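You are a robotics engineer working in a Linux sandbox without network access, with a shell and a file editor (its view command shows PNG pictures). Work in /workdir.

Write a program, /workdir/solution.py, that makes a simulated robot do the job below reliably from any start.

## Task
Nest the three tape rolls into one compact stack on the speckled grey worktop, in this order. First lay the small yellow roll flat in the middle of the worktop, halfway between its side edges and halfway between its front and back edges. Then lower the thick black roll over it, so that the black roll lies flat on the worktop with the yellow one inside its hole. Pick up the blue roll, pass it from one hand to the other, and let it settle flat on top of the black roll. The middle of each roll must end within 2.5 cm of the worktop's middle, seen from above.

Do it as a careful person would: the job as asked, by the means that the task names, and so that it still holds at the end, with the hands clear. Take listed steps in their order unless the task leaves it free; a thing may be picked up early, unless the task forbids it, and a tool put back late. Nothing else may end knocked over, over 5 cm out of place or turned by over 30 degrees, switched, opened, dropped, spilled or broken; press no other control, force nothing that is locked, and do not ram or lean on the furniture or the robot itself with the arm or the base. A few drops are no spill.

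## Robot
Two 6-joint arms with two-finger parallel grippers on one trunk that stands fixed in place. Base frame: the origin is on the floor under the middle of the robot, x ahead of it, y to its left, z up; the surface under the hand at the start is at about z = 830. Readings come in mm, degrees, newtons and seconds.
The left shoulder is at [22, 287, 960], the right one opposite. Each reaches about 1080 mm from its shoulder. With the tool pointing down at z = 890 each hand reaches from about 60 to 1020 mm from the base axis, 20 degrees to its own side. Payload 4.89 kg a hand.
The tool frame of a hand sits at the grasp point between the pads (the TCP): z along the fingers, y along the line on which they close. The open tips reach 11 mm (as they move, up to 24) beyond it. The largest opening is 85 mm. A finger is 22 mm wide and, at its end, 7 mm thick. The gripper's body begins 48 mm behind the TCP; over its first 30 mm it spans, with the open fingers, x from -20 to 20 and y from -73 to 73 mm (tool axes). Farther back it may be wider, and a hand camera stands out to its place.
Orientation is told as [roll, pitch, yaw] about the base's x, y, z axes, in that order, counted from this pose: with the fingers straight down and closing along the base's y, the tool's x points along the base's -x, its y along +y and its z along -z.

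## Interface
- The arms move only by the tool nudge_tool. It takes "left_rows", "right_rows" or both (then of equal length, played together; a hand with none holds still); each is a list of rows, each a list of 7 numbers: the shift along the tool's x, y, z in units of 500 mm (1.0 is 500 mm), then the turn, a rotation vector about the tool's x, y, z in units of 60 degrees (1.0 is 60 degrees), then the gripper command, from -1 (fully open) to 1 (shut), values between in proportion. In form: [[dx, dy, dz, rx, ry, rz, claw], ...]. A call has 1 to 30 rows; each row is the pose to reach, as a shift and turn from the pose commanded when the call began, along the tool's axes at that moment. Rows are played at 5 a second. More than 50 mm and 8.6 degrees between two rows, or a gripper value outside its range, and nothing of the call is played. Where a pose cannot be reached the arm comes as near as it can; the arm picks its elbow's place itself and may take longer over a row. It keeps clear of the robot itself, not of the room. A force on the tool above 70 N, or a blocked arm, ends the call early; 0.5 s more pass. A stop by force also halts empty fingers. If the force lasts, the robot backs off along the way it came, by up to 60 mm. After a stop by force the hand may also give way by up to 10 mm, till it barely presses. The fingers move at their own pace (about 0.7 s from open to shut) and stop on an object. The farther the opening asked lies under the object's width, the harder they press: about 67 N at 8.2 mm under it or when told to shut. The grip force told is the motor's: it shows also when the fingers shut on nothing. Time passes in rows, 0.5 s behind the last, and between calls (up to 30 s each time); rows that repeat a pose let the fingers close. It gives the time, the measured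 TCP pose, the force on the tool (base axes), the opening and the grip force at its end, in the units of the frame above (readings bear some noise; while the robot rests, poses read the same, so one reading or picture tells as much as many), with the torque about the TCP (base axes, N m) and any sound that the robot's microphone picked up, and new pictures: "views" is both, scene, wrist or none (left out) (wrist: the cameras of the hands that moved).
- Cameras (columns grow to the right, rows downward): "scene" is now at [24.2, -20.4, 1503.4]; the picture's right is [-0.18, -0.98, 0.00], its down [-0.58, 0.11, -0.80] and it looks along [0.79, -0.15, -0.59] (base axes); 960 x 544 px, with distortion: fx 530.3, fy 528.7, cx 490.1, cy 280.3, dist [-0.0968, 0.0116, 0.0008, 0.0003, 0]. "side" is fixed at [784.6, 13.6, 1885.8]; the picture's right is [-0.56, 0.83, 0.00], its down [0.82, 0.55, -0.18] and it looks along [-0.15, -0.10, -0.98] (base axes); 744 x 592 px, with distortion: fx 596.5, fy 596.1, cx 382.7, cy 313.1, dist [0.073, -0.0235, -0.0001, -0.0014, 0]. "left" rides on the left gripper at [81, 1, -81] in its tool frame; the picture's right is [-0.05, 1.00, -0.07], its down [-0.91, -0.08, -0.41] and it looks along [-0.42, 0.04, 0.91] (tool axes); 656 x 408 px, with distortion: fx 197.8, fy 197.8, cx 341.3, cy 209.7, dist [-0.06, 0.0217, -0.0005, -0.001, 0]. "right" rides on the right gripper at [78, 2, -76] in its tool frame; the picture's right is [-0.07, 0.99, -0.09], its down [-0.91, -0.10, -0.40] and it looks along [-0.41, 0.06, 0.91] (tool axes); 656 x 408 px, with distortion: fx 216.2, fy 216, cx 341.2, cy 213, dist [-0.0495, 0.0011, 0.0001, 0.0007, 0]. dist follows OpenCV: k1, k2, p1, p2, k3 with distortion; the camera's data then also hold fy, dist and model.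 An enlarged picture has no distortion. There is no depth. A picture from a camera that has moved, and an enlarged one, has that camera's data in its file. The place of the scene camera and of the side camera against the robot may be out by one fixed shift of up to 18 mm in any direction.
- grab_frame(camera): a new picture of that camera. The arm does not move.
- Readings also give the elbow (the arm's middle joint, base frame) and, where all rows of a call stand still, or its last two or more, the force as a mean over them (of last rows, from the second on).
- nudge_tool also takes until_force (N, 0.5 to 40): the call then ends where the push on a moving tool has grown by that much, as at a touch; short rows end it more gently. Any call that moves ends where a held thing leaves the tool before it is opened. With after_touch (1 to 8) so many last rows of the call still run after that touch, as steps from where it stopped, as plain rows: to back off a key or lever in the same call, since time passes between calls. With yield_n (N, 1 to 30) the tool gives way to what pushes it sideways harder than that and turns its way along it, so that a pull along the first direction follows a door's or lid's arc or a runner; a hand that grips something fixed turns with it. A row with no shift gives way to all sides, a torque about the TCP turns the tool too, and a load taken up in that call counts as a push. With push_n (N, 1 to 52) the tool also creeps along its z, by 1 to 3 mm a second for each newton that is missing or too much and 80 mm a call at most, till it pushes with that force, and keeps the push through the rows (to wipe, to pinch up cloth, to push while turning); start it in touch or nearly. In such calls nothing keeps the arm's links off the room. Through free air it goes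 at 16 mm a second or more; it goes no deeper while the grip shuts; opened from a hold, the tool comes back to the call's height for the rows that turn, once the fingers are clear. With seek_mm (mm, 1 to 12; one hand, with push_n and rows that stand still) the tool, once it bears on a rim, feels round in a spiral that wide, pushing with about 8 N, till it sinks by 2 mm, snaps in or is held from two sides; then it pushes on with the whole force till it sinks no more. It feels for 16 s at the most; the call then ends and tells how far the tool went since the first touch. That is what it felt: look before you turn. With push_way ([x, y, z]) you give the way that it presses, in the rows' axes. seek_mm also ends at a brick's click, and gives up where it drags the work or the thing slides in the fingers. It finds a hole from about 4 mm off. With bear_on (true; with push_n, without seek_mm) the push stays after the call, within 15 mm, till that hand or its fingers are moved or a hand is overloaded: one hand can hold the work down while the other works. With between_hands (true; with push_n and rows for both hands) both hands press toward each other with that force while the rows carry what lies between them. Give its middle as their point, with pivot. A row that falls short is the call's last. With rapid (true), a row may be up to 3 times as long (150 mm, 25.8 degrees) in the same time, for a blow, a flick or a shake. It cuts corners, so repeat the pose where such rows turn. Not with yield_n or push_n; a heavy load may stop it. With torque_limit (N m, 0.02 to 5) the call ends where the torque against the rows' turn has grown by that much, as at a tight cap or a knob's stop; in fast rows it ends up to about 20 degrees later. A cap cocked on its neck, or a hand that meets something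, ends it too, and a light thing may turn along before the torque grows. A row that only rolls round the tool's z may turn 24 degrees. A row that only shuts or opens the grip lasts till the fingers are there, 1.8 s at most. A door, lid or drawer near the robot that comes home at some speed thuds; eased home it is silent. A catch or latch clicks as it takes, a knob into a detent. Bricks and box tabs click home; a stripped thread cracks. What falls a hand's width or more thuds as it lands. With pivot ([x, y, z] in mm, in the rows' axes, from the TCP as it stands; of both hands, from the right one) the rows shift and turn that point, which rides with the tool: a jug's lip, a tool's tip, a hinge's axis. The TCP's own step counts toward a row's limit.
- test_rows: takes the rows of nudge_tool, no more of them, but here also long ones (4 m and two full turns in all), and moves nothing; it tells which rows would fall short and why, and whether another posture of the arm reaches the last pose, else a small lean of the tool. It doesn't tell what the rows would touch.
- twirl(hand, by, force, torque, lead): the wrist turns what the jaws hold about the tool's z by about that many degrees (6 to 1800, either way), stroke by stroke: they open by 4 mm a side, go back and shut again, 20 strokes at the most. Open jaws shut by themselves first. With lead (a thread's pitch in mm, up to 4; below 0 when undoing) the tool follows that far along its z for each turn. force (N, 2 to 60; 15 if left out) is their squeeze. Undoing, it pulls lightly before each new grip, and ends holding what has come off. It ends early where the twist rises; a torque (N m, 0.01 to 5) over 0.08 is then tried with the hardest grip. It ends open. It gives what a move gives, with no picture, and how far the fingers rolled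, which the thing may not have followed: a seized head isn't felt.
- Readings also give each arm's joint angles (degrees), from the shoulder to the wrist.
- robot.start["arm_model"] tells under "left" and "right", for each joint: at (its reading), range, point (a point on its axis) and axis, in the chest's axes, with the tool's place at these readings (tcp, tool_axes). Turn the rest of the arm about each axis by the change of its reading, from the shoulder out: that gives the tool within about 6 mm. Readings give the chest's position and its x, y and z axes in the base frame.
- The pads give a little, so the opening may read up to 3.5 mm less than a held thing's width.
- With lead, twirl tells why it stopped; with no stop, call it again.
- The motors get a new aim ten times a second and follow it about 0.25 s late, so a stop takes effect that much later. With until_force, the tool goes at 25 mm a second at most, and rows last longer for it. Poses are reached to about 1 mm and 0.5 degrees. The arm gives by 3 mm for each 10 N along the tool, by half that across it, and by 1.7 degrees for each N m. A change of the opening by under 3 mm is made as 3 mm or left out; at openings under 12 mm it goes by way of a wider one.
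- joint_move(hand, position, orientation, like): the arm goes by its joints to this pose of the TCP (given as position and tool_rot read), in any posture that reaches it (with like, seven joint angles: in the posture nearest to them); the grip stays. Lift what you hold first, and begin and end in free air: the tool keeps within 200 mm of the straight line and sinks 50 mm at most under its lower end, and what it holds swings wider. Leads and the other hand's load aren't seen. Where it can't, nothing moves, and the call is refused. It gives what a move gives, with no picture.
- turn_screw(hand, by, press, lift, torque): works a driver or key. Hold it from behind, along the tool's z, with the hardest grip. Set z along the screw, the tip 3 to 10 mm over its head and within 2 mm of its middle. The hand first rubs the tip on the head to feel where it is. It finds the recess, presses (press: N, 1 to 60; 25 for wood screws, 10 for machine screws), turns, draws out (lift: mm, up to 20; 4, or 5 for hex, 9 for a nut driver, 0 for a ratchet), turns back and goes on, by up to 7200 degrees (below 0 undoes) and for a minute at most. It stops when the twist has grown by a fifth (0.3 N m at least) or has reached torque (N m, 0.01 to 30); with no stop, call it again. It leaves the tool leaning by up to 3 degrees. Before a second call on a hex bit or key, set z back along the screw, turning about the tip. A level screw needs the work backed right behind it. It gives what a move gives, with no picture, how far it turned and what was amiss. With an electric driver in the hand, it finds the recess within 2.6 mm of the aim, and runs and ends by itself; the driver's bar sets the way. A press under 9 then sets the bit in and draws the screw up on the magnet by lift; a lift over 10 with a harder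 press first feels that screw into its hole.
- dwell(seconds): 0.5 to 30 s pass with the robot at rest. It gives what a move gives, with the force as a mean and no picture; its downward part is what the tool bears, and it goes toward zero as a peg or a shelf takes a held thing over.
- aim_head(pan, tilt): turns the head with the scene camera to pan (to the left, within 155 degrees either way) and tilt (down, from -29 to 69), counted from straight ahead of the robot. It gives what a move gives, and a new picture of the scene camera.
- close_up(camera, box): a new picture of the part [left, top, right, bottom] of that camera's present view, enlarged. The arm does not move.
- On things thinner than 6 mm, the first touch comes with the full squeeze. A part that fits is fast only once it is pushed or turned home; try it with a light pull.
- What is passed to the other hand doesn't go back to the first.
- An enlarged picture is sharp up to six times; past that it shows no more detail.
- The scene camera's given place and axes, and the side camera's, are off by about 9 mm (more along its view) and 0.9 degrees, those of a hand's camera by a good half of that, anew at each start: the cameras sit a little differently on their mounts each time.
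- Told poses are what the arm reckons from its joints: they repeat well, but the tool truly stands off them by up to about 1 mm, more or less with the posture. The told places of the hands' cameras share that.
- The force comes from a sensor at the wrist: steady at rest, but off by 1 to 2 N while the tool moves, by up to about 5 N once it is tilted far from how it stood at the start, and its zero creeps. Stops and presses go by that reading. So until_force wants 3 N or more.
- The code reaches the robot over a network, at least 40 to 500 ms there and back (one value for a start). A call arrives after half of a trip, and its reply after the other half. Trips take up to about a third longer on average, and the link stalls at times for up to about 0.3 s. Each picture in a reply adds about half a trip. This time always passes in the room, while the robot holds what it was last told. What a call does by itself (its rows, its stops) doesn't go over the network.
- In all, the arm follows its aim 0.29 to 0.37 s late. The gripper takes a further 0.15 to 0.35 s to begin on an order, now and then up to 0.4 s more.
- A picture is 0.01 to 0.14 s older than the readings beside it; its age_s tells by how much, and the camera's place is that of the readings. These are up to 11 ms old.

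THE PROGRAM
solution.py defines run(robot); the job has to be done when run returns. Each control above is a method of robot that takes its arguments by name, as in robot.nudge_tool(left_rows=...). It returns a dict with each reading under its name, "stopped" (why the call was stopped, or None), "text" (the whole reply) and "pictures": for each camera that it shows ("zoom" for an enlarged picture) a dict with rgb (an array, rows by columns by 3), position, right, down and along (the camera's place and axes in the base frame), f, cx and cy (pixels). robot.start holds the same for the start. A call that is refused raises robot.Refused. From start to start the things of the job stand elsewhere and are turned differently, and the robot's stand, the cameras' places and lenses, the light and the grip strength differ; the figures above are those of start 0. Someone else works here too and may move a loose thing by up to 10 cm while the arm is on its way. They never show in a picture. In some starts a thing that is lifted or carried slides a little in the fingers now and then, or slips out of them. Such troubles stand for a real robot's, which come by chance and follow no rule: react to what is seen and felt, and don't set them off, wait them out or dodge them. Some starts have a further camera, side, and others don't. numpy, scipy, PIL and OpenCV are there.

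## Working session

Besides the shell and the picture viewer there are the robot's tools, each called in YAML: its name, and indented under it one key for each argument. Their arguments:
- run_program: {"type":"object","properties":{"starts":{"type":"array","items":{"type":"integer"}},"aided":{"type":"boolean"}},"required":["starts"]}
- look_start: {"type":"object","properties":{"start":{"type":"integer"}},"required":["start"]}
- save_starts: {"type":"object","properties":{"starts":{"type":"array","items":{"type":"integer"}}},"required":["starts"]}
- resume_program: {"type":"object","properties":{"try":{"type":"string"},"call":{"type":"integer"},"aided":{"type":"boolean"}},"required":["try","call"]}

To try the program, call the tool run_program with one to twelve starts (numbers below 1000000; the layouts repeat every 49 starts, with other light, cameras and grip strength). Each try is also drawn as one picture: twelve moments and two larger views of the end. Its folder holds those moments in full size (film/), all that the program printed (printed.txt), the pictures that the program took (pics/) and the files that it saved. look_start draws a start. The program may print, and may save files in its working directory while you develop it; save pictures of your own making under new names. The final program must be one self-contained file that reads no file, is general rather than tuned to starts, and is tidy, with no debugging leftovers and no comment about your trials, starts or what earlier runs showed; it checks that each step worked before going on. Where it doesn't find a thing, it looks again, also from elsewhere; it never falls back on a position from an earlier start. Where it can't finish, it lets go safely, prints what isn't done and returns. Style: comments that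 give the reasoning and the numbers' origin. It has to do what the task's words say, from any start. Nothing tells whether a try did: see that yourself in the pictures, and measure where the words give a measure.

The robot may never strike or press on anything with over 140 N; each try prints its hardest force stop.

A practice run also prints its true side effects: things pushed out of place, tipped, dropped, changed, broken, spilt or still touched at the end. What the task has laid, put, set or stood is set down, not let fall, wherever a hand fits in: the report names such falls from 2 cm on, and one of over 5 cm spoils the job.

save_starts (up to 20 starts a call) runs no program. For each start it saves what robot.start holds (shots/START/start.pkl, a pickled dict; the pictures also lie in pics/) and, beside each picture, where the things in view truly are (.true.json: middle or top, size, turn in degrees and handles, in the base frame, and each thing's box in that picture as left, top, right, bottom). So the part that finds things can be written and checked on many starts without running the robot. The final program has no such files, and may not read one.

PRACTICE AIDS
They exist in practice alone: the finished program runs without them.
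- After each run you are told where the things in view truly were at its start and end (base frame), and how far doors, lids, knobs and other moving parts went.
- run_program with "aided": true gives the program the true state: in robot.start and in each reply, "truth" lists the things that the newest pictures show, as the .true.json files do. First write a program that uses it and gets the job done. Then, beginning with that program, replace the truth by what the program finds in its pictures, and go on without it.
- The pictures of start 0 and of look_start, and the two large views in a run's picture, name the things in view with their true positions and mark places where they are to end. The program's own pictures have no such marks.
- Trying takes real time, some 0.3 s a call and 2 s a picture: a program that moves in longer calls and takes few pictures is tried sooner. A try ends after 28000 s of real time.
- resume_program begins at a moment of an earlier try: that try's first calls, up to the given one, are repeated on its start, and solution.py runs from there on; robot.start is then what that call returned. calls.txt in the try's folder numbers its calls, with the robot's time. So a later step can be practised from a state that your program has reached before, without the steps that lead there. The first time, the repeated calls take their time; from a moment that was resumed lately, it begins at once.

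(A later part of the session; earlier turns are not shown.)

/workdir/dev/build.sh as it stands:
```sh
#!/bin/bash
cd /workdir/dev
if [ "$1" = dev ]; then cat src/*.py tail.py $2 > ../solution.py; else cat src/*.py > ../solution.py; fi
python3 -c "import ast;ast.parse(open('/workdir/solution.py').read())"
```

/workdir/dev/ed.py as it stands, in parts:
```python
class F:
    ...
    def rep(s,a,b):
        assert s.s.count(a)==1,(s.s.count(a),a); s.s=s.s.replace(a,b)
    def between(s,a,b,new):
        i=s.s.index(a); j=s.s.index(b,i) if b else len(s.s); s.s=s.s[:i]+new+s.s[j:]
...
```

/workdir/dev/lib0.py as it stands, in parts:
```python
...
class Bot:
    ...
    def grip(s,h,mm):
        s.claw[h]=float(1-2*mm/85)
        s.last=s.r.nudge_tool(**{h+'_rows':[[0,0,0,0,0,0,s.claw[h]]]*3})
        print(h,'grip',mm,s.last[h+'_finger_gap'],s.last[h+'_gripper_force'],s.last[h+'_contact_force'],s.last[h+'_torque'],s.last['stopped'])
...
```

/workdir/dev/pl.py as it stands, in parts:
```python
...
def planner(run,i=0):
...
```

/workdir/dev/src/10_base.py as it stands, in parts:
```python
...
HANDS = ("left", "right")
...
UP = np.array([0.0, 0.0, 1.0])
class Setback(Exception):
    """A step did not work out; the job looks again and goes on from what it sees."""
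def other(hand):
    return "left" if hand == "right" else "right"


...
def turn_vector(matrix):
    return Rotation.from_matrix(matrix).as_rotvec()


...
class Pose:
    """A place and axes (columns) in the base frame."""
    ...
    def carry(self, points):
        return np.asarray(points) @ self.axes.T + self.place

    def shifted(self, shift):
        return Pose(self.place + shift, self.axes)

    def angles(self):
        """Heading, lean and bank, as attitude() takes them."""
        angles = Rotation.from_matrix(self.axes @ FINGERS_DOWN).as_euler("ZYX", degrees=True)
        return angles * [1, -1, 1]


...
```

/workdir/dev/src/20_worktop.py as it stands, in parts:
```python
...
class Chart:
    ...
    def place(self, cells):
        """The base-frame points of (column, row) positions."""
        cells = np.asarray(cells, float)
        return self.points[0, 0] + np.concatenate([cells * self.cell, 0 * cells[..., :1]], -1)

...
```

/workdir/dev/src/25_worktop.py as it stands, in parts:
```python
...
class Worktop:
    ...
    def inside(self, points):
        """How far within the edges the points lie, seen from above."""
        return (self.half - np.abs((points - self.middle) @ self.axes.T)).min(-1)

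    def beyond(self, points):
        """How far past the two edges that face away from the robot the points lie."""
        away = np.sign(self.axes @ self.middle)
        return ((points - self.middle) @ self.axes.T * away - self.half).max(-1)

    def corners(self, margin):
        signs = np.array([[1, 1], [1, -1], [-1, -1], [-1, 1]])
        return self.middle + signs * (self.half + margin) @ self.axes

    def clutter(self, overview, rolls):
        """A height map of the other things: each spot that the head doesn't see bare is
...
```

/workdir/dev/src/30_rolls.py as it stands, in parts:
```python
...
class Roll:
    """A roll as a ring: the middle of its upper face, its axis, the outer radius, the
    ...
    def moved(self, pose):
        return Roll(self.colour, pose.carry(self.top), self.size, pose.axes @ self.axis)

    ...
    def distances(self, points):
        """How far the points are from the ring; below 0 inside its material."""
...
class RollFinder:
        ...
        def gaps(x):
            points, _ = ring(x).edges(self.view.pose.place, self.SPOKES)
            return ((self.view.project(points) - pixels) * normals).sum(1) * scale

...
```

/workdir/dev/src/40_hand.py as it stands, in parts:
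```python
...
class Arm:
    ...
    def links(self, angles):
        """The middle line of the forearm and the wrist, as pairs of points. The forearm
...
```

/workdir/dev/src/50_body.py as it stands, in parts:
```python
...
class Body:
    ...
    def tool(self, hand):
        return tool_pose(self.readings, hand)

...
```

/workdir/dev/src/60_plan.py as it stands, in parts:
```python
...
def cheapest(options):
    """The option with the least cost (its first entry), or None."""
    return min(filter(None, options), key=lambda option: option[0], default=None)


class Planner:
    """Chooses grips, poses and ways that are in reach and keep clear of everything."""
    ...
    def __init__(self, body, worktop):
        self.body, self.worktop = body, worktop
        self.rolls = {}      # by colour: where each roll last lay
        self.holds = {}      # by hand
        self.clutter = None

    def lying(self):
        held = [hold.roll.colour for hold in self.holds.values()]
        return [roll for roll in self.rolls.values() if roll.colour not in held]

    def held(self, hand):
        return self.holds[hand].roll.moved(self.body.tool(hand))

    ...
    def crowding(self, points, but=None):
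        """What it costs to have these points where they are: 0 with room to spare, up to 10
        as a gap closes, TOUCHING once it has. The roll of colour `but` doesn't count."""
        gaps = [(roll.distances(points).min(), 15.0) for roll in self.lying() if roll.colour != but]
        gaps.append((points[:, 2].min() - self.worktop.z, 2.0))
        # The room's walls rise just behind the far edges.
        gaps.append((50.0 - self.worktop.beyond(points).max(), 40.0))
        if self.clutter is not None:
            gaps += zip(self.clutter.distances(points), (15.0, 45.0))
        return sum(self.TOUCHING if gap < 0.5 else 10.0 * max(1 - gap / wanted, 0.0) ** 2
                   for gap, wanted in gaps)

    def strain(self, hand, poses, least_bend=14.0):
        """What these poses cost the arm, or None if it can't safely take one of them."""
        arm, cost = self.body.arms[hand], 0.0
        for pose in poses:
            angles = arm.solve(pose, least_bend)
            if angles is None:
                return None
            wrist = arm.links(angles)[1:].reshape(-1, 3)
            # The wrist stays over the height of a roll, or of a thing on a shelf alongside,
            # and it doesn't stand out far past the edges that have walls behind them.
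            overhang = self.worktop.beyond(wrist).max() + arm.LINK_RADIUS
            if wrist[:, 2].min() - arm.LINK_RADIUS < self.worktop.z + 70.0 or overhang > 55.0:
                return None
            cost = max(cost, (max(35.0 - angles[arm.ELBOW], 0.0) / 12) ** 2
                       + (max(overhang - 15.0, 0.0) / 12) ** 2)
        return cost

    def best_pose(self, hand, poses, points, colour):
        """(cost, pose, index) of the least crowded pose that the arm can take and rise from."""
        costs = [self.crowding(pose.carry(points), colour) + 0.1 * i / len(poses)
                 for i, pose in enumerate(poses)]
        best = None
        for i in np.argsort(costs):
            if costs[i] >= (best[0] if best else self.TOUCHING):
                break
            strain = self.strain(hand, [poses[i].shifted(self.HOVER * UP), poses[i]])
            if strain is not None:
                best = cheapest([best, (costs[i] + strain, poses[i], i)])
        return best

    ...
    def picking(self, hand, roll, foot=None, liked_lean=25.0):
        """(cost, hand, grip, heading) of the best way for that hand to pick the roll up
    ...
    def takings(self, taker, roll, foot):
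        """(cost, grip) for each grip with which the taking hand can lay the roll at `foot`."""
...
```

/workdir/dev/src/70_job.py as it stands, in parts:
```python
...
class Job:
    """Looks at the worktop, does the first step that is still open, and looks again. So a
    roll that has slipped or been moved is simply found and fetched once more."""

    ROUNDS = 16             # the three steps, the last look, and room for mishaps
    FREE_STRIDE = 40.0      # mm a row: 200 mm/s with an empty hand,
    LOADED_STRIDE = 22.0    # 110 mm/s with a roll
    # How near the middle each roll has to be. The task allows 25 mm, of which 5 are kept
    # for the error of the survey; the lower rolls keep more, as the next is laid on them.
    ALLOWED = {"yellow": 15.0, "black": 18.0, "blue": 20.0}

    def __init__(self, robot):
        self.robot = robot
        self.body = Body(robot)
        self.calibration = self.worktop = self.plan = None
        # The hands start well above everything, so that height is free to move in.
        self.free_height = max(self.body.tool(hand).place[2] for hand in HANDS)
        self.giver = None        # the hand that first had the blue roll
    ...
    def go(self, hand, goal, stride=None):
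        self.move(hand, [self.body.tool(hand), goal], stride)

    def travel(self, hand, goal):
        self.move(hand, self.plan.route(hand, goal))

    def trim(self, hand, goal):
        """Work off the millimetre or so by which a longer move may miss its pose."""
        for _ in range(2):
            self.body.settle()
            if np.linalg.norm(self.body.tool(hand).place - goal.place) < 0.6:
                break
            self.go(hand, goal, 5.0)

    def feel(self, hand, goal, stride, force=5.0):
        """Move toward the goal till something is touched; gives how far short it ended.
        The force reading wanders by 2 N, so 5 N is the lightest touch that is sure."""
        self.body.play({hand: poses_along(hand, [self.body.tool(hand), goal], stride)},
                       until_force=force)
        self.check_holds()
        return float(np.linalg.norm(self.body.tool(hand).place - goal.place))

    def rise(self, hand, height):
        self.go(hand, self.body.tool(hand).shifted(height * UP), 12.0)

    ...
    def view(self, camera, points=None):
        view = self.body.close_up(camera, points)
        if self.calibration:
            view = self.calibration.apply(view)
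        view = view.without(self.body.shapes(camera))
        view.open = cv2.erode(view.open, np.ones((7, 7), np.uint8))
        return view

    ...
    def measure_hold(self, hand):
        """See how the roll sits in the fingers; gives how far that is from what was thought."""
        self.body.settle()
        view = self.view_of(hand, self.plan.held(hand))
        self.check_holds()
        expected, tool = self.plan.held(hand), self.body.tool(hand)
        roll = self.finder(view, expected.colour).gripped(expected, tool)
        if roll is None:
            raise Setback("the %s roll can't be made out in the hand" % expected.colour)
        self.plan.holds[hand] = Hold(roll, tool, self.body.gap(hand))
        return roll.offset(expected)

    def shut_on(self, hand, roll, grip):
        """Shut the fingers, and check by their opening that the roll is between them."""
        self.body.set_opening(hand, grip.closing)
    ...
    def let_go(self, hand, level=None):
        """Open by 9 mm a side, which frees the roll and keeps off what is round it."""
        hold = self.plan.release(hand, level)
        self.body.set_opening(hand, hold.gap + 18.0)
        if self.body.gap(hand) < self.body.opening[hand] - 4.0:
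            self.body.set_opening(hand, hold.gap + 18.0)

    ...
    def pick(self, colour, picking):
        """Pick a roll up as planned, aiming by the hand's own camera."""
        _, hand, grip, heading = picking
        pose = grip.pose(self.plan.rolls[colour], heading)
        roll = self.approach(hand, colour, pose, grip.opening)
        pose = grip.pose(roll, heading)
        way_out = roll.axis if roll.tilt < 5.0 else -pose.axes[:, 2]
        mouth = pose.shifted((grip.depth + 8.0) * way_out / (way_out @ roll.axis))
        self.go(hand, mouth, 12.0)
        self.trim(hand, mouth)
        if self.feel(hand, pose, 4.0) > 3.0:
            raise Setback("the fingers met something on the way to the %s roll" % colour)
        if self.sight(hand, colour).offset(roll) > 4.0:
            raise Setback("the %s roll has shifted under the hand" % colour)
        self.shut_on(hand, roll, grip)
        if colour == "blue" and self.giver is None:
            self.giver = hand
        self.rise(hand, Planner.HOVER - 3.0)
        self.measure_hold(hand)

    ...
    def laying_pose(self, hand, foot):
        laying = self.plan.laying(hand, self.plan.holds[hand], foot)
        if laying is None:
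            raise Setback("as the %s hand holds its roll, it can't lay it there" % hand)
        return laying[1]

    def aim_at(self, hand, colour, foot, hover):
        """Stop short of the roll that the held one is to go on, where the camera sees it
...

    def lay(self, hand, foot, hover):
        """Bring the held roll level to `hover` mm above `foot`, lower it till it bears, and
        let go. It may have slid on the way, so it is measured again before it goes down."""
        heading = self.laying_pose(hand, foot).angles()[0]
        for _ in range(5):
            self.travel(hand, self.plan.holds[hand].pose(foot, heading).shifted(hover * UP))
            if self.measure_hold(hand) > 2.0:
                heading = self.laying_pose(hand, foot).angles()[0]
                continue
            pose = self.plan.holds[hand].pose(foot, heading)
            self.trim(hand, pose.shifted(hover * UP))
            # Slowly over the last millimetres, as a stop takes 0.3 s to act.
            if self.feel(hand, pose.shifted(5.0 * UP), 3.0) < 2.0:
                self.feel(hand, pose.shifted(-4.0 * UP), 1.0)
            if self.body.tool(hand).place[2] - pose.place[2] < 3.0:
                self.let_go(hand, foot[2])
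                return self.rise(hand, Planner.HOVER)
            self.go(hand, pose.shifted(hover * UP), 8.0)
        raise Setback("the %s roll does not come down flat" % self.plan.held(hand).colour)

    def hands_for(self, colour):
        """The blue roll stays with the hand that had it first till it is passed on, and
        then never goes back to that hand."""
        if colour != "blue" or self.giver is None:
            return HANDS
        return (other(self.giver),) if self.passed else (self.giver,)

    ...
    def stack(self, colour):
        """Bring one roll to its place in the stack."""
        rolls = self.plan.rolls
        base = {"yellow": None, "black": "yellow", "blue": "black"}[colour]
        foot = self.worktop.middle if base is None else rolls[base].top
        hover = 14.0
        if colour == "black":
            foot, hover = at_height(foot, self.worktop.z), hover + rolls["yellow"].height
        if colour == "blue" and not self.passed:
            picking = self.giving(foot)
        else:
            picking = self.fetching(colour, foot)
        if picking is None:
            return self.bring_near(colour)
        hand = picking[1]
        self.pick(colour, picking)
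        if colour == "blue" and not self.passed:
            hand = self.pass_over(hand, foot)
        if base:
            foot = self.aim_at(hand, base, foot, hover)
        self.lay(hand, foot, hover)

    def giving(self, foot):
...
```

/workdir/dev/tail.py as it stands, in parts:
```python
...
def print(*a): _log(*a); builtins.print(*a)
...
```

```bash
cd /workdir/dev && cat src/30_rolls.py; cat tail.py; cat x_drop.py; cat ed.py; cat brief.sh; cat pl.py; cat t15.py; ls /workdir /workdir/tries 2>/dev/null | head -60
```

```text
# ----------------------------------------------------------------- the rolls

class Roll:
    """A roll as a ring: the middle of its upper face, its axis, the outer radius, the
    radius at which the tape meets the cardboard core, and the height."""

    # The trade sizes of insulating, duct and masking tape. They only seed the search.
    USUAL = {"yellow": (30.0, 21.0, 19.0), "black": (57.0, 42.0, 48.0),
             "blue": (56.0, 42.0, 25.0)}
    CORE_WALL = 3.0

    def __init__(self, colour, top, size, axis=UP):
        self.colour = colour
        self.top, self.axis = np.array(top, float), unit(np.array(axis, float))
        self.size = np.array(size, float)
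        self.radius, self.core, self.height = self.size
        self.hole = self.core - self.CORE_WALL
        self.pose = Pose(self.top, turn_onto(UP, self.axis))
        self.middle = self.top - self.axis * self.height / 2
        self.tilt = float(np.degrees(np.arccos(np.clip(self.axis[2], -1, 1))))
        self.lowest = (self.middle[2] - abs(self.axis[2]) * self.height / 2
                       - self.radius * np.hypot(*self.axis[:2]))

    def __str__(self):
        return "%s roll at %s, tilted %.0f deg" % (self.colour, self.middle.round(1), self.tilt)

    def moved(self, pose):
        return Roll(self.colour, pose.carry(self.top), self.size, pose.axes @ self.axis)

    def lying(self, foot):
        """This roll lying flat with the middle of its lower face at `foot`."""
        return Roll(self.colour, foot + self.height * UP, self.size)

    def spokes(self, count):
        return toward(np.arange(count) * 360.0 / count) @ self.pose.axes.T

    def rim(self, radius, depth, count=48):
        return self.top + radius * self.spokes(count) - depth * self.axis

    def outline(self, margin=0.0):
        return np.vstack([self.rim(self.radius + margin, -margin / 2),
                          self.rim(self.radius + margin, self.height + margin / 2)])

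    def skin(self):
        return np.vstack([self.rim(radius, depth) for radius in (self.hole, self.radius)
                          for depth in (0.0, self.height / 2, self.height)])

    def distances(self, points):
        """How far the points are from the ring; below 0 inside its material."""
        local = (points - self.middle) @ self.pose.axes
        radial = np.hypot(local[..., 0], local[..., 1])
        across = np.maximum(radial - self.radius, self.hole - radial)
        along = np.abs(local[..., 2]) - self.height / 2
        return (np.hypot(np.maximum(across, 0), np.maximum(along, 0))
                + np.minimum(np.maximum(across, along), 0))

    def hides(self, lens, points):
        """For each point, whether the line of sight from `lens` grazes this roll."""
        back = unit(lens - points)
        nearest = ((self.middle - points) * back).sum(1, keepdims=True)
        steps = np.maximum(nearest + np.linspace(-1.1, 1.1, 50) * self.radius, 0.0)
        return self.distances(points[:, None] + steps[..., None] * back[:, None]).min(1) < 2.0

    def offset(self, roll):
        """How far the rim lies from that of another sighting of this roll, at the most."""
        return float(np.linalg.norm(self.middle - roll.middle)
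                     + self.radius * np.linalg.norm(np.cross(self.axis, roll.axis)))

    def edges(self, lens, count):
        """Points on the borders of the tape as seen from `lens`, and for each the direction
        that leads off the tape: first the silhouette, then the circle round the core."""
        spokes = self.spokes(count)
        outer = self.top + self.radius * spokes
        wall_shows = ((lens - outer) * spokes).sum(1) > 0
        outer = outer - np.outer(wall_shows, self.height * self.axis)
        return np.vstack([outer, self.top + self.core * spokes]), np.vstack([spokes, -spokes])


class RollFinder:
    """Finds the roll of one colour in one view: a coarse search by colour, then a fit of
    the ring's borders to the picture's edges."""

    SPOKES = 120
    # Shares of the visible border that edges bear out. Chance gives up to 0.4; a true fit
    # falls short of 1 only where the tape meets something of like tone, such as a shadow.
    GOOD, SURE = 0.62, 0.85
    # Expected errors of x, y, z (mm), the two tilts (radians) and the three sizes (mm).
    RESTING = (10, 10, 0, 0, 0, 0.3, 0.3, 0)
    UNSIZED = (10, 10, 0, 0, 0, 5, 5, 5)
    LOOSE = (8, 8, 4, 0.15, 0.15, 0, 0, 0)

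    def __init__(self, view, colour, worktop, rolls=()):
        self.view, self.colour, self.worktop = view, colour, worktop
        self.others = [roll for roll in rolls if roll.colour != colour]
        # The worktop is the grey card that takes out each picture's exposure and cast.
        rgb = blur(view.rgb.astype(np.float32), 0.8)
        pixels = np.stack(np.meshgrid(*[np.arange(2, n - 2, 6) for n in view.size]), -1)
        on_top = view.sees(pixels) & (worktop.inside(view.on_level(pixels, worktop.z)) > 0)
        colours = sample(rgb, pixels)[on_top] if on_top.sum() > 50 else rgb.reshape(-1, 3)
        neutral = np.ptp(colours, axis=1) < 0.3 * colours.max(1)
        colours = colours[neutral] if neutral.mean() > 0.2 else colours
        grey = np.median(colours[colours.sum(1) >= np.percentile(colours.sum(1), 30)], axis=0)
        red, green, blue = np.moveaxis(np.log((rgb + 12.0) / (grey + 12.0)), 2, 0)
        # `tone` rises from anything round the tape (core, worktop) onto the tape;
        # `tape` is that squeezed into 0..1 between typical values of the two.
        if colour == "blue":
            self.tone = blue - red
            self.tape = np.clip((self.tone - 0.15) / 0.25, 0, 1)
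        elif colour == "yellow":
            self.tone = green - blue
            self.tape = np.clip((self.tone - 0.15) / 0.55, 0, 1)
        else:
            self.tone = -red
            self.tape = (np.clip((self.tone - 0.2) / 0.4, 0, 1)
                         * np.clip((0.3 - np.abs(red - blue)) / 0.15, 0, 1))

    def scores(self, roll, shifts):
        """For each shift of the roll: tape just inside its borders less tape just outside."""
        points, outward = roll.edges(self.view.pose.place - shifts.mean(0), 24)
        step = 0.3 * (roll.radius - roll.core) * outward
        inner, outer = (self.view.project(points + s + shifts[:, None]) for s in (-step, step))
        seen = self.view.sees(inner) & self.view.sees(outer)
        contrast = (sample(self.tape, inner) - sample(self.tape, outer)) * seen
        return contrast.sum(1) / (seen.sum(1) + 8.0)

    def search(self, guesses, reach, step, keep=3):
        """The best few of the guesses, each shifted level by up to `reach`."""
        steps = np.arange(-(reach // step), reach // step + 1) * step
        shifts = np.array([(x, y, 0.0) for x in steps for y in steps])
        found = []
        for guess in guesses:
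            scores = self.scores(guess, shifts)
            found.append((scores.max(), guess.moved(Pose(shifts[scores.argmax()], np.eye(3)))))
        found.sort(key=lambda pair: -pair[0])
        return [roll for score, roll in found[:keep] if score > 0.1]

    def edge_pixels(self, roll, reach):
        """The sharpest fall of the tone within `reach` mm of each border point. Gives the
        pixels, the borders' normals, which points are in view and which have an edge."""
        view = self.view
        points, outward = roll.edges(view.pose.place, self.SPOKES)
        pixels = view.project(points)
        tangents = unit(view.project(points + np.cross(roll.axis, outward)) - pixels)
        normals = tangents[:, ::-1] * [1, -1]
        normals *= np.sign(((view.project(points + outward) - pixels) * normals).sum(1))[:, None]
        span = max(int(reach / view.pixel_size(roll.top)), 2) + 2
        lines = pixels[:, None] + np.arange(-span, span + 1)[:, None] * normals[:, None]
        tone = sample(self.tone, lines)
        fall = tone[:, :-2] - tone[:, 2:]
        best = fall[:, 1:-1].argmax(1) + 1
        before, peak, after = (fall[np.arange(len(best)), best + k] for k in (-1, 0, 1))
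        offsets = best + 1 - span + peak_offset(before, peak, after)
        in_view = view.sees(lines).all(1)
        for cover in self.others:
            in_view &= ~cover.hides(view.pose.place, points)
        has_edge = in_view & (peak > 0.06) & (peak >= before) & (peak >= after)
        return pixels + offsets[:, None] * normals, normals, in_view, has_edge

    def fit(self, guess, freedom, least_seen):
        """The ring that fits the edges best, and the share of its visible border that they
        bear out, marked down if under `least_seen` of the border is visible. `freedom`
        holds the expected errors of the guess; a 0 keeps that figure as it is."""
        freedom = np.asarray(freedom, float)
        free = freedom > 0
        scale = self.view.pixel_size(guess.top)
        noise = max(0.25, 0.5 * scale)

        def ring(x):
            change = np.zeros(8)
            change[free] = x * freedom[free]
            size = guess.size + change[5:]
            axis = unit(guess.pose.axes @ [change[3], change[4], 1.0])
            return Roll(self.colour, guess.top + change[:3] + change[7] * axis, size, axis)

        def gaps(x):
            points, _ = ring(x).edges(self.view.pose.place, self.SPOKES)
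            return ((self.view.project(points) - pixels) * normals).sum(1) * scale

        x = np.zeros(free.sum())
        for reach in (7.0, 4.0, 2.5, 2.0):
            pixels, normals, in_view, has_edge = self.edge_pixels(ring(x), reach)
            if has_edge.sum() < 20:
                return guess, 0.0
            x = least_squares(lambda x: np.r_[gaps(x)[has_edge], x * noise], x,
                              loss="cauchy", f_scale=noise * reach / 2, max_nfev=25).x
        borne_out = (has_edge / (1 + (gaps(x) / (3 * noise)) ** 4)).sum()
        return ring(x), borne_out / max(in_view.sum(), least_seen * len(in_view))

    def best(self, guesses, freedom, least_seen=0.4):
        """The first sure fit from these guesses, else the best one if it is good, else None."""
        best, best_share = None, self.GOOD
        for guess in guesses:
            roll, share = self.fit(guess, freedom, least_seen)
            if share > best_share:
                best, best_share = roll, share
            if share > self.SURE:
                break
        return best

    def confirm(self, expected):
        """The roll if it still rests about where it did. A short arc is enough for that."""
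        freedom = self.RESTING if expected.tilt < 1.0 else self.LOOSE
        return self.best([expected] + self.search([expected], 16.0, 2.0), freedom, 0.25)

    def flat(self, like, freedom):
        """A roll like that one, lying flat anywhere on the worktop or on another roll."""
        steps = np.arange(-400.0, 401.0, 100.0)
        feet = self.worktop.middle + box(steps, steps, (0.0,))
        feet = feet[self.worktop.inside(feet) > -60.0]
        guesses = self.search([like.lying(foot) for foot in feet], 52.0, 4.0)
        guesses += self.search([like.lying(roll.top) for roll in self.others], 52.0, 4.0, 1)
        return self.best(guesses, freedom)

    def askew(self, like):
        """A roll like that one, leaning on something or standing on its edge."""
        view = self.view
        pixels = np.stack(np.meshgrid(*[np.arange(n) for n in view.size]), -1)
        points = view.on_level(pixels, self.worktop.z + like.height)
        tape = (self.tape * view.open * (self.worktop.inside(points) > 0)).astype(np.float32)
        mass = blur(tape, 0.6 * like.radius / view.pixel_size(self.worktop.middle))
        guesses = []
        for _ in range(2):
            spot = points[np.unravel_index(mass.argmax(), mass.shape)]
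            mass[np.linalg.norm(points - spot, axis=2) < 2 * like.radius] = 0.0
            for tilt, way in itertools.product((12, 24, 36, 50, 65, 90), range(0, 360, 15)):
                axis = turn(np.radians(tilt) * toward(float(way))) @ UP
                roll = Roll(self.colour, spot, like.size, axis)
                if axis @ (view.pose.place - spot) > 0:
                    drop = (self.worktop.z - roll.lowest) * UP
                    guesses.append(roll.moved(Pose(drop, np.eye(3))))
        return self.best(self.search(guesses, 60.0, 4.0, 10), self.LOOSE)

    def anywhere(self, expected):
        """The roll however it lies now. It may be partly hidden, so it keeps its sizes."""
        roll = self.confirm(expected) or self.flat(expected, self.RESTING) or self.askew(expected)
        return roll and Roll(self.colour, roll.top, expected.size, roll.axis)

    def gripped(self, expected, tool):
        """The roll in the fingers of the hand at `tool`. Between the pads it can only have
        slid in their plane, or swung about the line on which they close."""
        def slid(swing, sink):
            swung, pads = turn([0.0, np.radians(swing), 0.0]), 10.0 * UP
            slide = tool @ Pose(pads - swung @ pads, swung) @ tool.inverse()
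            return expected.moved(slide.shifted(-sink * UP))

        def guesses():
            yield expected
            slides = itertools.product(range(-48, 49, 8), (-6.0, 0.0, 6.0, 12.0))
            yield from self.search(itertools.starmap(slid, slides), 20.0, 2.0, 6)

        return self.best(guesses(), self.LOOSE)




# ---- dev only: logging against the truth
import pickle, time, traceback, builtins
_N={'yellow':'insulating tape','black':'duct tape','blue':'masking tape'}
_TXT=[]
def _log(*a): _TXT.append(' '.join(map(str,a)))
def print(*a): _log(*a); builtins.print(*a)
class _Spy:
    def __init__(s,r): s._r=r; s.start=r.start; s.Refused=r.Refused; s.T={}; s.n=0; s.upd(r.start,'start')
    def upd(s,r,name):
        for t in r.get('truth',[]): s.T[t['name']]=t
        if r.get('stopped'): _log('   #%d STOP'%s.n,r['stopped'][:110],r.get('left_contact_force'),r.get('right_contact_force'))
        for l in r.get('text','').splitlines():
            if 'sound' in l or 'thud' in l: _log('   #%d'%s.n,l[:200])
    def __getattr__(s,name):
        f=getattr(s._r,name)
        def g(**k):
            s.n+=1; r=f(**k); s.upd(r,name); return r
        return g
_LOG=[];_STATE=[]
def _wrap(cls,name,show):
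    f=getattr(cls,name)
    def g(self,*a,**k):
        t=time.process_time(); r=f(self,*a,**k); show(self,a,r,time.process_time()-t); return r
    setattr(cls,name,g)
def _extra(spy): pass
def run(robot):
    np.set_printoptions(precision=1,suppress=True)
    spy=_Spy(robot)
    def fit(s,a,r,t): s.q=max(getattr(s,'q',0),r[1])
    _wrap(RollFinder,'fit',fit)
    for nm in ('confirm','flat','askew','gripped'):
        def show(s,a,r,t,nm=nm):
            T=spy.T.get(_N[s.colour]); e=''
            if T: e='true %s t%d'%(T['centre'],T['tilt'])+(' ERR %s %.1f'%(r.middle-T['centre'],r.tilt-T['tilt']) if r else '')
            _log('   #%d %s %s %s q%.2f'%(spy.n,nm,s.view.camera,s.colour,getattr(s,'q',0)),'None' if r is None else '%s t%.1f %s'%(r.middle,r.tilt,r.size),e,'%.1fs'%t); s.q=0
            _LOG.append(dict(n=spy.n,kind=nm,colour=s.colour,view=dict(s.view.__dict__,told=s.view.told.__dict__,pose=s.view.pose.__dict__),exp=(a[0].top,a[0].size,a[0].axis),tool=a[1].__dict__ if nm=='gripped' else None,
                 others=[(o.colour,o.top,o.size,o.axis) for o in s.others],res=r and (r.top,r.size,r.axis),T=T,w={k:getattr(s.worktop,k) for k in ('z','middle','axes','half')}))
        _wrap(RollFinder,nm,show)
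    _wrap(Planner,'picking',lambda s,a,r,t:_log('   picking',a[0],a[1].colour,r and '%.1f side %d lean %d depth %.0f head %.0f'%(r[0],r[2].side,r[2].lean,r[2].depth,r[3]),'%.1fs'%t))
    _wrap(Planner,'meeting',lambda s,a,r,t:_log('   meeting',r[0].place,r[0].angles(),'side %d lean %d head %.0f'%(r[1].side,r[1].lean,r[2]),'%.1fs'%t))
    _wrap(Job,'laying_pose',lambda s,a,r,t:_log('   laying',a[0],r.place,r.angles(),'%.1fs'%t))
    _wrap(Job,'shut_on',lambda s,a,r,t:_log('   #%d shut'%spy.n,a[0],a[1].colour,'gap %.1f exp %.1f'%(s.body.gap(a[0]),a[2].gap),s.body.readings[a[0]+'_contact_force'],s.body.readings[a[0]+'_torque']))
    _wrap(Job,'survey',lambda s,a,r,t:_log('   survey filled %.2f spilled %.3f'%(s.worktop.filled,s.worktop.spilled),[len(m[1]) for m in s.calibration.matches]))
    init=Clutter.__init__
    def cinit(s,*a): init(s,*a); s.args=a
    Clutter.__init__=cinit
    _wrap(Job,'look',lambda s,a,r,t:_STATE.append(dict(n=spy.n,w={k:getattr(s.worktop,k) for k in ('z','middle','axes','half')},clutter=s.plan.clutter.args,rolls={c:(o.top,o.size,o.axis) for c,o in s.plan.rolls.items()},T=dict(spy.T))))
    _extra(spy)
    try: Job(spy).run()
    except Exception: print(traceback.format_exc())
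    pickle.dump(_LOG,open('L.pkl','wb')); pickle.dump((robot.start,_STATE),open('P.pkl','wb')); open('log.txt','w').write('\n'.join(_TXT)+'\n')
def _extra(spy):
    rng=np.random.default_rng(int(abs(sum(spy.start['left_position']))*10))
    todo={'yellow':[],'black':[rng.uniform(15,35),rng.uniform(35,60),rng.uniform(60,90)],'blue':[rng.uniform(80,105),rng.uniform(55,80),rng.uniform(25,55)]}
    lay=Job.lay; Job.ROUNDS=22
    def lay2(self,hand,foot,hover):
        c=self.plan.held(hand).colour
        if todo[c] and apart(foot,self.worktop.middle)<25:
            d=todo[c].pop(0); pose=self.laying_pose(hand,foot)
            way=unit(at_height(self.plan.held(hand).top-foot,0))
            self.travel(hand,pose.shifted(hover*UP+d*way))
            print('DROP',c,round(d),'#%d'%spy.n)
            g=self.body.gap(hand); self.body.set_opening(hand,g+8); self.body.settle(); self.body.set_opening(hand,0)
            self.check_holds()
        return lay(self,hand,foot,hover)
    Job.lay=lay2
class F:
    def __init__(s,p): s.p='/workdir/dev/src/'+p; s.s=open(s.p).read()
    def rep(s,a,b):
        assert s.s.count(a)==1,(s.s.count(a),a); s.s=s.s.replace(a,b)
    def between(s,a,b,new):
        i=s.s.index(a); j=s.s.index(b,i) if b else len(s.s); s.s=s.s[:i]+new+s.s[j:]
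    def __enter__(s): return s
    def __exit__(s,t,*a):
        if t is None: open(s.p,'w').write(s.s)
grep -E "DROP|setback|askew|shut|done|STOP|gripped.*None|flat scene.*\] t" $1 | grep -v "askew scene yellow q0.[0-3].* None" | sed -E 's/ \[[0-9. ]+\] true/ true/; s/ [0-9.]+s$//; s/STOP stopped in row.*the force on.*/touch/; s/ \[[-0-9., ]+\] \[[-0-9., ]+\]$//; s/  +/ /g; s/\.0([],])/\1/g' | cut -c1-130
from ld import *
class R: pass
def planner(run,i=0):
    st,S=pickle.load(open('/workdir/runs/%s/P.pkl'%run,'rb'))
    s=S[i]
    W=Worktop.__new__(Worktop); W.__dict__.update(s['w'])
    r=R(); r.start=st
    P=Planner(Body(r),W); P.clutter=Clutter(*s['clutter'])
    P.rolls={c:Roll(c,*v) for c,v in s['rolls'].items()}
    return P,S
from pl import *
import sys
rng=np.random.default_rng(int(sys.argv[2]) if len(sys.argv)>2 else 0)
def valid(P,T,roll):
    if P.worktop.inside(roll.top)<roll.radius*0.7: return False
    for o in P.rolls.values():
        if o.colour!=roll.colour and apart(o.top,roll.top)<o.radius+roll.radius+3: return False
    for k,t in T.items():
        if k in('mug','measuring jug','paint brush'):
            c=np.array(t['centre'],float); a=toward(float(t['turn'] if 'turn' in t else t['yaw'])); s=t['size']
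            for u in np.linspace(-1,1,9)*(s[0]-s[1])/2:
                if apart(c+u*a,roll.top)<s[1]/2+roll.radius+3: return False
    return True
if __name__=='__main__':
  for run in sorted(glob.glob('../runs/'+sys.argv[1])):
    run=run.split('/')[-1]
    P,S=planner(run,0); T=S[-1]['T']; mid=P.worktop.middle
    res=[]
    for colour in ('yellow','black'):
        r0=P.rolls[colour]; n=0
        for a in range(0,360,45):
            r=r0.moved(Pose(toward(a+rng.uniform(0,45))*rng.uniform(50,100),np.eye(3)))
            if not valid(P,T,r): continue
            P.rolls[colour]=r; n+=1
            hands=sorted(HANDS,key=lambda h:apart(r.top,P.body.arms[h].shoulder))
            if not any(P.picking(h,r,None) for h in hands):
                res.append((colour,r.top.round(),round(apart(r.top,P.body.arms[hands[0]].shoulder)),[round(x) for x in P.clutter.distances(r.skin())]))
        res.append(n)
        P.rolls[colour]=r0.lying(mid)
    print(run,res,flush=True)
/workdir:
dev
pics
runs
shots
solution.py
start0
```

```bash
cd /workdir/dev && cp -r src src_bak_ctx && cat > e30.py <<'EOF'
from ed import F
with F('25_worktop.py') as f:
    f.rep('''    def corners(self, margin):''','''    def headroom(self, points, radius=0.0):
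        """How far balls round the points are above the top. What stands on the furniture
        alongside isn't mapped; from 25 mm out it is taken as a bank as high as a mug."""
        bank = np.clip(2.0 * (radius - self.inside(points) - 25.0), 0.0, 95.0)
        return points[..., 2] - radius - self.z - bank

    def corners(self, margin):''')
with F('60_plan.py') as f:
    f.rep('''        gaps.append((points[:, 2].min() - self.worktop.z, 2.0))''','''        gaps.append((self.worktop.headroom(points).min(), 2.0))''')
    f.between('''            wrist = arm.links(angles)[1:].reshape(-1, 3)''','''    def best_pose(''','''            wrist, radius = np.vstack(np.linspace(*arm.links(angles)[1:].swapaxes(0, 1), 5)), arm.LINK_RADIUS
            # The wrist stays 20 mm over the thickest roll and clear of all else, and it
            # doesn't stand out far past the edges that have walls behind them.
            room = min(wrist[:, 2].min() - radius - self.worktop.z - 70.0,
                       self.worktop.headroom(wrist, radius).min(),
                       self.clutter.distances(wrist)[0] - radius if self.clutter else np.inf,
                       -self.worktop.beyond(wrist).max() / 2)
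            if room < 0.0:
                return None
            cost = max(cost, (max(35.0 - angles[arm.ELBOW], 0.0) / 12) ** 2
                       + (max(20.0 - room, 0.0) / 8) ** 2)
        return cost

''')
    f.rep('''        self.clutter = None
''','''        self.clutter = None
        self.failed = []     # poses in which a grip has failed
''')
    f.rep('''        costs = [self.crowding(pose.carry(points), colour) + 0.1 * i / len(poses)
                 for i, pose in enumerate(poses)]''','''        costs = [self.crowding(pose.carry(points), colour) + 0.1 * i / len(poses)
                 + 15.0 * sum(map(pose.is_like, self.failed)) for i, pose in enumerate(poses)]''')
with F('10_base.py') as f:
    f.rep('''    def angles(self):''','''    def is_like(self, pose):
        """Whether the two differ by less than half a finger's width and 15 degrees."""
        turned = np.degrees(np.linalg.norm(turn_vector(self.axes.T @ pose.axes)))
        return np.linalg.norm(self.place - pose.place) < 11.0 and turned < 15.0

    def angles(self):''')
with F('30_rolls.py') as f:
    f.rep('''        return roll and Roll(self.colour, roll.top, expected.size, roll.axis)
''','''        if roll is None:
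            return None
        roll = Roll(self.colour, roll.top, expected.size, roll.axis)
        # One view tells a leaning roll's distance poorly, but its rim rests on the worktop.
        ray, above = roll.middle - self.view.pose.place, roll.lowest - self.worktop.z
        return roll.moved(Pose(-ray * above / ray[2], np.eye(3))) if abs(above) < 9.0 else roll
''')
with F('70_job.py') as f:
    f.rep('''{"yellow": 15.0, "black": 18.0, "blue": 20.0}''','''{"yellow": 11.0, "black": 15.0, "blue": 18.0}''')
    f.rep('''of which 5 are kept''','''of which 7 are kept''')
    f.rep('''        self.trim(hand, mouth)
        if self.feel''','''        self.trim(hand, mouth)
        # Noted as failed till it has worked, so that a new try takes another grip.
        self.plan.failed.append(pose)
        if self.feel''')
    f.rep('''        self.shut_on(hand, roll, grip)
        if colour == "blue" and self.giver is None:''','''        self.shut_on(hand, roll, grip)
        self.plan.failed.pop()
        if colour == "blue" and self.giver is None:''')
    f.between('''    def lay(self, hand, foot, hover):''','''    def hands_for(''','''    def poise(self, hand, foot, hover):
        """Bring the held roll level to `hover` mm above `foot`; gives the pose that lays it
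        there. It may slide on the way, so it is measured again on arrival."""
        for _ in range(4):
            pose = self.laying_pose(hand, foot)
            self.travel(hand, pose.shifted(hover * UP))
            if self.measure_hold(hand) < 2.0:
                pose = self.plan.holds[hand].pose(foot, pose.angles()[0])
                self.trim(hand, pose.shifted(hover * UP))
                return pose
        raise Setback("the %s roll keeps sliding in the fingers" % self.plan.held(hand).colour)

    def lay(self, hand, foot, hover, base=None):
        """Lower the held roll at `foot`, or on the axis of the roll of colour `base`, till
        it bears, and let go. If it meets something too early, it is lifted and aimed anew."""
        for _ in range(3):
            if base:
                foot = self.aim_at(hand, base, foot, hover)
            pose = self.poise(hand, foot, hover)
            # Slowly over the last millimetres, as a stop takes 0.3 s to act.
            if self.feel(hand, pose.shifted(5.0 * UP), 3.0) < 2.0:
                self.feel(hand, pose.shifted(-4.0 * UP), 1.0)
            if self.body.tool(hand).place[2] - pose.place[2] < 3.0:
                self.let_go(hand, foot[2])
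                return self.rise(hand, Planner.HOVER)
            self.go(hand, pose.shifted(hover * UP), 8.0)
        raise Setback("the %s roll does not come down flat" % self.plan.held(hand).colour)

''')
    f.rep('''        if base:
            foot = self.aim_at(hand, base, foot, hover)
        self.lay(hand, foot, hover)
''','''        self.lay(hand, foot, hover, base)
''')
EOF
python3 e30.py && cat ld.py && ls ../runs | tr '\n' ' '
cat > t30.py <<'EOF'
from pl import *
import sys,time
for run in sorted(glob.glob('../runs/'+sys.argv[1])):
    run=run.split('/')[-1]
    try: P,S=planner(run,0)
    except Exception as e: continue
    mid=P.worktop.middle; out=[]
    for c in ('yellow','black'):
        p=cheapest(P.picking(h,P.rolls[c],mid) for h in HANDS)
        out.append(p and '%s %s %.1f L%d'%(c,p[1][0],p[0],p[2].lean))
        P.rolls[c]=P.rolls[c].lying(mid)
    t=time.time()
    for h in HANDS:
        tk=cheapest(P.takings(h,P.rolls['blue'],P.rolls['black'].top)); p=P.picking(other(h),P.rolls['blue'],liked_lean=40)
        out.append('taker %s: %s / giver %s'%(h[0],tk and round(tk[0],1),p and round(p[0],1)))
    print(run,mid.round(),out,'%.1fs'%(time.time()-t),flush=True)
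EOF
(python3 t30.py '00[78]*' > o1.txt &  python3 t30.py '009*' > o2.txt & python3 t30.py '01[02]*' > o3.txt; wait); cat o1.txt o2.txt o3.txt
```

```text
import glob,pickle,time
from mont import mont
from common import truth
exec(compile(''.join(open(f).read() for f in sorted(glob.glob('/workdir/dev/src/*.py'))),'sol','exec'))
np.set_printoptions(precision=1,suppress=True,linewidth=170)
003_start0 004_start0 005_start1 005_start17 005_start25 005_start32 005_start35 005_start6 005_start8 005_start9 006_start25 007_start1 008_start0 008_start10 008_start19 008_start2 008_start25 008_start32 008_start6 008_start8 009_start11 009_start12 009_start13 009_start14 009_start15 009_start16 009_start17 009_start3 009_start4 009_start5 009_start7 009_start9 010_start26 010_start32 010_start81 011_start26 011_start81 012_start18 012_start20 012_start21 012_start22 012_start23 012_start24 009_start11 [886. -57. 900.] ['yellow l 0.2 L30', 'black l 3.1 L25', 'taker l: 6.0 / giver 0.0', 'taker r: 6.0 / giver 0.0'] 1.0s
009_start12 [925. -23. 921.] ['yellow l 0.2 L30', 'black l 3.4 L30', 'taker l: 6.0 / giver 0.0', 'taker r: 6.0 / giver 0.0'] 1.1s
009_start13 [935.   1. 802.] ['yellow l 0.0 L25', 'black l 3.2 L25', 'taker l: 6.0 / giver 0.0', 'taker r: 6.1 / giver 0.0'] 0.9s
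009_start14 [888. -60. 856.] ['yellow l 0.0 L25', 'black l 3.9 L30', 'taker l: 6.0 / giver 0.0', 'taker r: 6.0 / giver 0.0'] 0.9s
009_start15 [ 924. -121.  913.] ['yellow r 0.0 L25', 'black r 3.4 L30', 'taker l: 6.3 / giver 0.0', 'taker r: 6.1 / giver 0.0'] 1.2s
009_start16 [ 876. -115.  827.] ['yellow l 0.0 L25', 'black l 3.1 L25', 'taker l: 6.0 / giver 0.0', 'taker r: 6.0 / giver 0.0'] 1.0s
009_start17 [869. -17. 882.] ['yellow r 0.0 L25', 'black l 3.1 L25', 'taker l: 6.0 / giver 0.0', 'taker r: 6.0 / giver 0.0'] 0.9s
009_start3 [838.   1. 842.] ['yellow r 0.0 L25', 'black l 3.1 L25', 'taker l: 6.0 / giver 0.0', 'taker r: 6.0 / giver 0.0'] 1.0s
009_start4 [891. -47. 918.] ['yellow r 0.0 L25', 'black l 3.2 L25', 'taker l: 6.0 / giver 0.0', 'taker r: 6.0 / giver 0.0'] 0.9s
009_start5 [897. -30. 901.] ['yellow l 0.0 L25', 'black l 3.1 L25', 'taker l: 6.0 / giver 0.1', 'taker r: 6.0 / giver 0.0'] 1.1s
009_start7 [895. -62. 822.] ['yellow l 0.0 L25', 'black l 3.1 L25', 'taker l: 6.0 / giver 0.0', 'taker r: 6.0 / giver 0.0'] 1.0s
009_start9 [ 844. -131.  825.] ['yellow l 0.0 L25', 'black l 3.2 L25', 'taker l: 6.0 / giver 0.0', 'taker r: 6.0 / giver 0.0'] 1.0s
010_start26 [ 924. -147.  899.] ['yellow r 0.0 L25', 'black l 6.2 L45', 'taker l: 6.3 / giver 0.0', 'taker r: 6.0 / giver 0.0'] 1.4s
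010_start32 [ 912. -120.  822.] ['yellow r 2.0 L25', 'black r 4.0 L30', 'taker l: 6.0 / giver 0.0', 'taker r: 6.0 / giver 0.0'] 1.3s
010_start81 [ 912. -120.  823.] ['yellow r 0.6 L30', 'black r 3.9 L30', 'taker l: 6.0 / giver 0.0', 'taker r: 6.0 / giver 0.0'] 1.2s
012_start18 [ 881. -152.  826.] ['yellow r 0.0 L25', 'black r 3.1 L25', 'taker l: 6.0 / giver 0.0', 'taker r: 6.0 / giver 0.0'] 1.1s
012_start20 [ 849. -209.  889.] ['yellow r 0.0 L25', 'black r 3.1 L25', 'taker l: 6.0 / giver 0.0', 'taker r: 6.0 / giver 0.0'] 1.2s
012_start21 [ 860. -193.  928.] ['yellow l 3.3 L35', 'black r 4.4 L35', 'taker l: 6.0 / giver 0.0', 'taker r: 6.0 / giver 0.0'] 1.1s
012_start22 [857.   2. 821.] ['yellow l 0.0 L25', 'black l 3.1 L25', 'taker l: 6.0 / giver 0.0', 'taker r: 6.0 / giver 0.0'] 0.9s
012_start23 [875. -54. 810.] ['yellow l 0.0 L25', 'black l 3.2 L25', 'taker l: 6.0 / giver 0.0', 'taker r: 6.0 / giver 0.0'] 0.8s
012_start24 [886. -64. 914.] ['yellow r 0.0 L25', 'black l 3.2 L25', 'taker l: 6.0 / giver 0.0', 'taker r: 6.0 / giver 0.0'] 0.9s
```

```bash
cd /workdir/dev && python3 - <<'EOF'
from ed import F
with F('60_plan.py') as f:
    f.between('''            wrist, radius = np.vstack(''','''            if room < 0.0:''','''            wrist = np.vstack([np.linspace(a, b, 5) for a, b in arm.links(angles)[1:]])
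            # The wrist stays 20 mm over the thickest roll and clear of all else, and its
            # middle stays within the edges that have walls behind them.
            room = min(wrist[:, 2].min() - arm.LINK_RADIUS - self.worktop.z - 70.0,
                       self.worktop.headroom(wrist, arm.LINK_RADIUS).min(),
                       -self.worktop.beyond(wrist).max() / 2)
            if self.clutter is not None:
                room = min(room, self.clutter.distances(wrist)[0] - arm.LINK_RADIUS)
''')
EOF
nproc; (python3 t15.py '009_start1[1-4]' > o1.txt & python3 t15.py '009_start[3-9]' > o4.txt & python3 t15.py '010*' > o2.txt & python3 t15.py '012*' > o3.txt; wait); cat o1.txt o4.txt o2.txt o3.txt; ./build.sh dev
```

```text
2
009_start11 [7, 6]
009_start12 [8, 4]
009_start13 [3, 8]
009_start14 [7, 8]
009_start3 [5, 6]
009_start4 [('yellow', array([ 905., -256.,  939.]), 860, [18, 18]), 7, 8]
009_start5 [5, 5]
009_start7 [7, 8]
009_start9 [2, 6]
010_start26 [8, 4]
010_start32 [6, 6]
010_start81 [('yellow', array([1053., -195.,  839.]), 1019, [50, 57]), 7, 5]
012_start18 [7, 7]
012_start20 [5, 8]
012_start21 [8, 5]
012_start22 [5, 4]
012_start23 [4, 5]
012_start24 [6, 8]
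```

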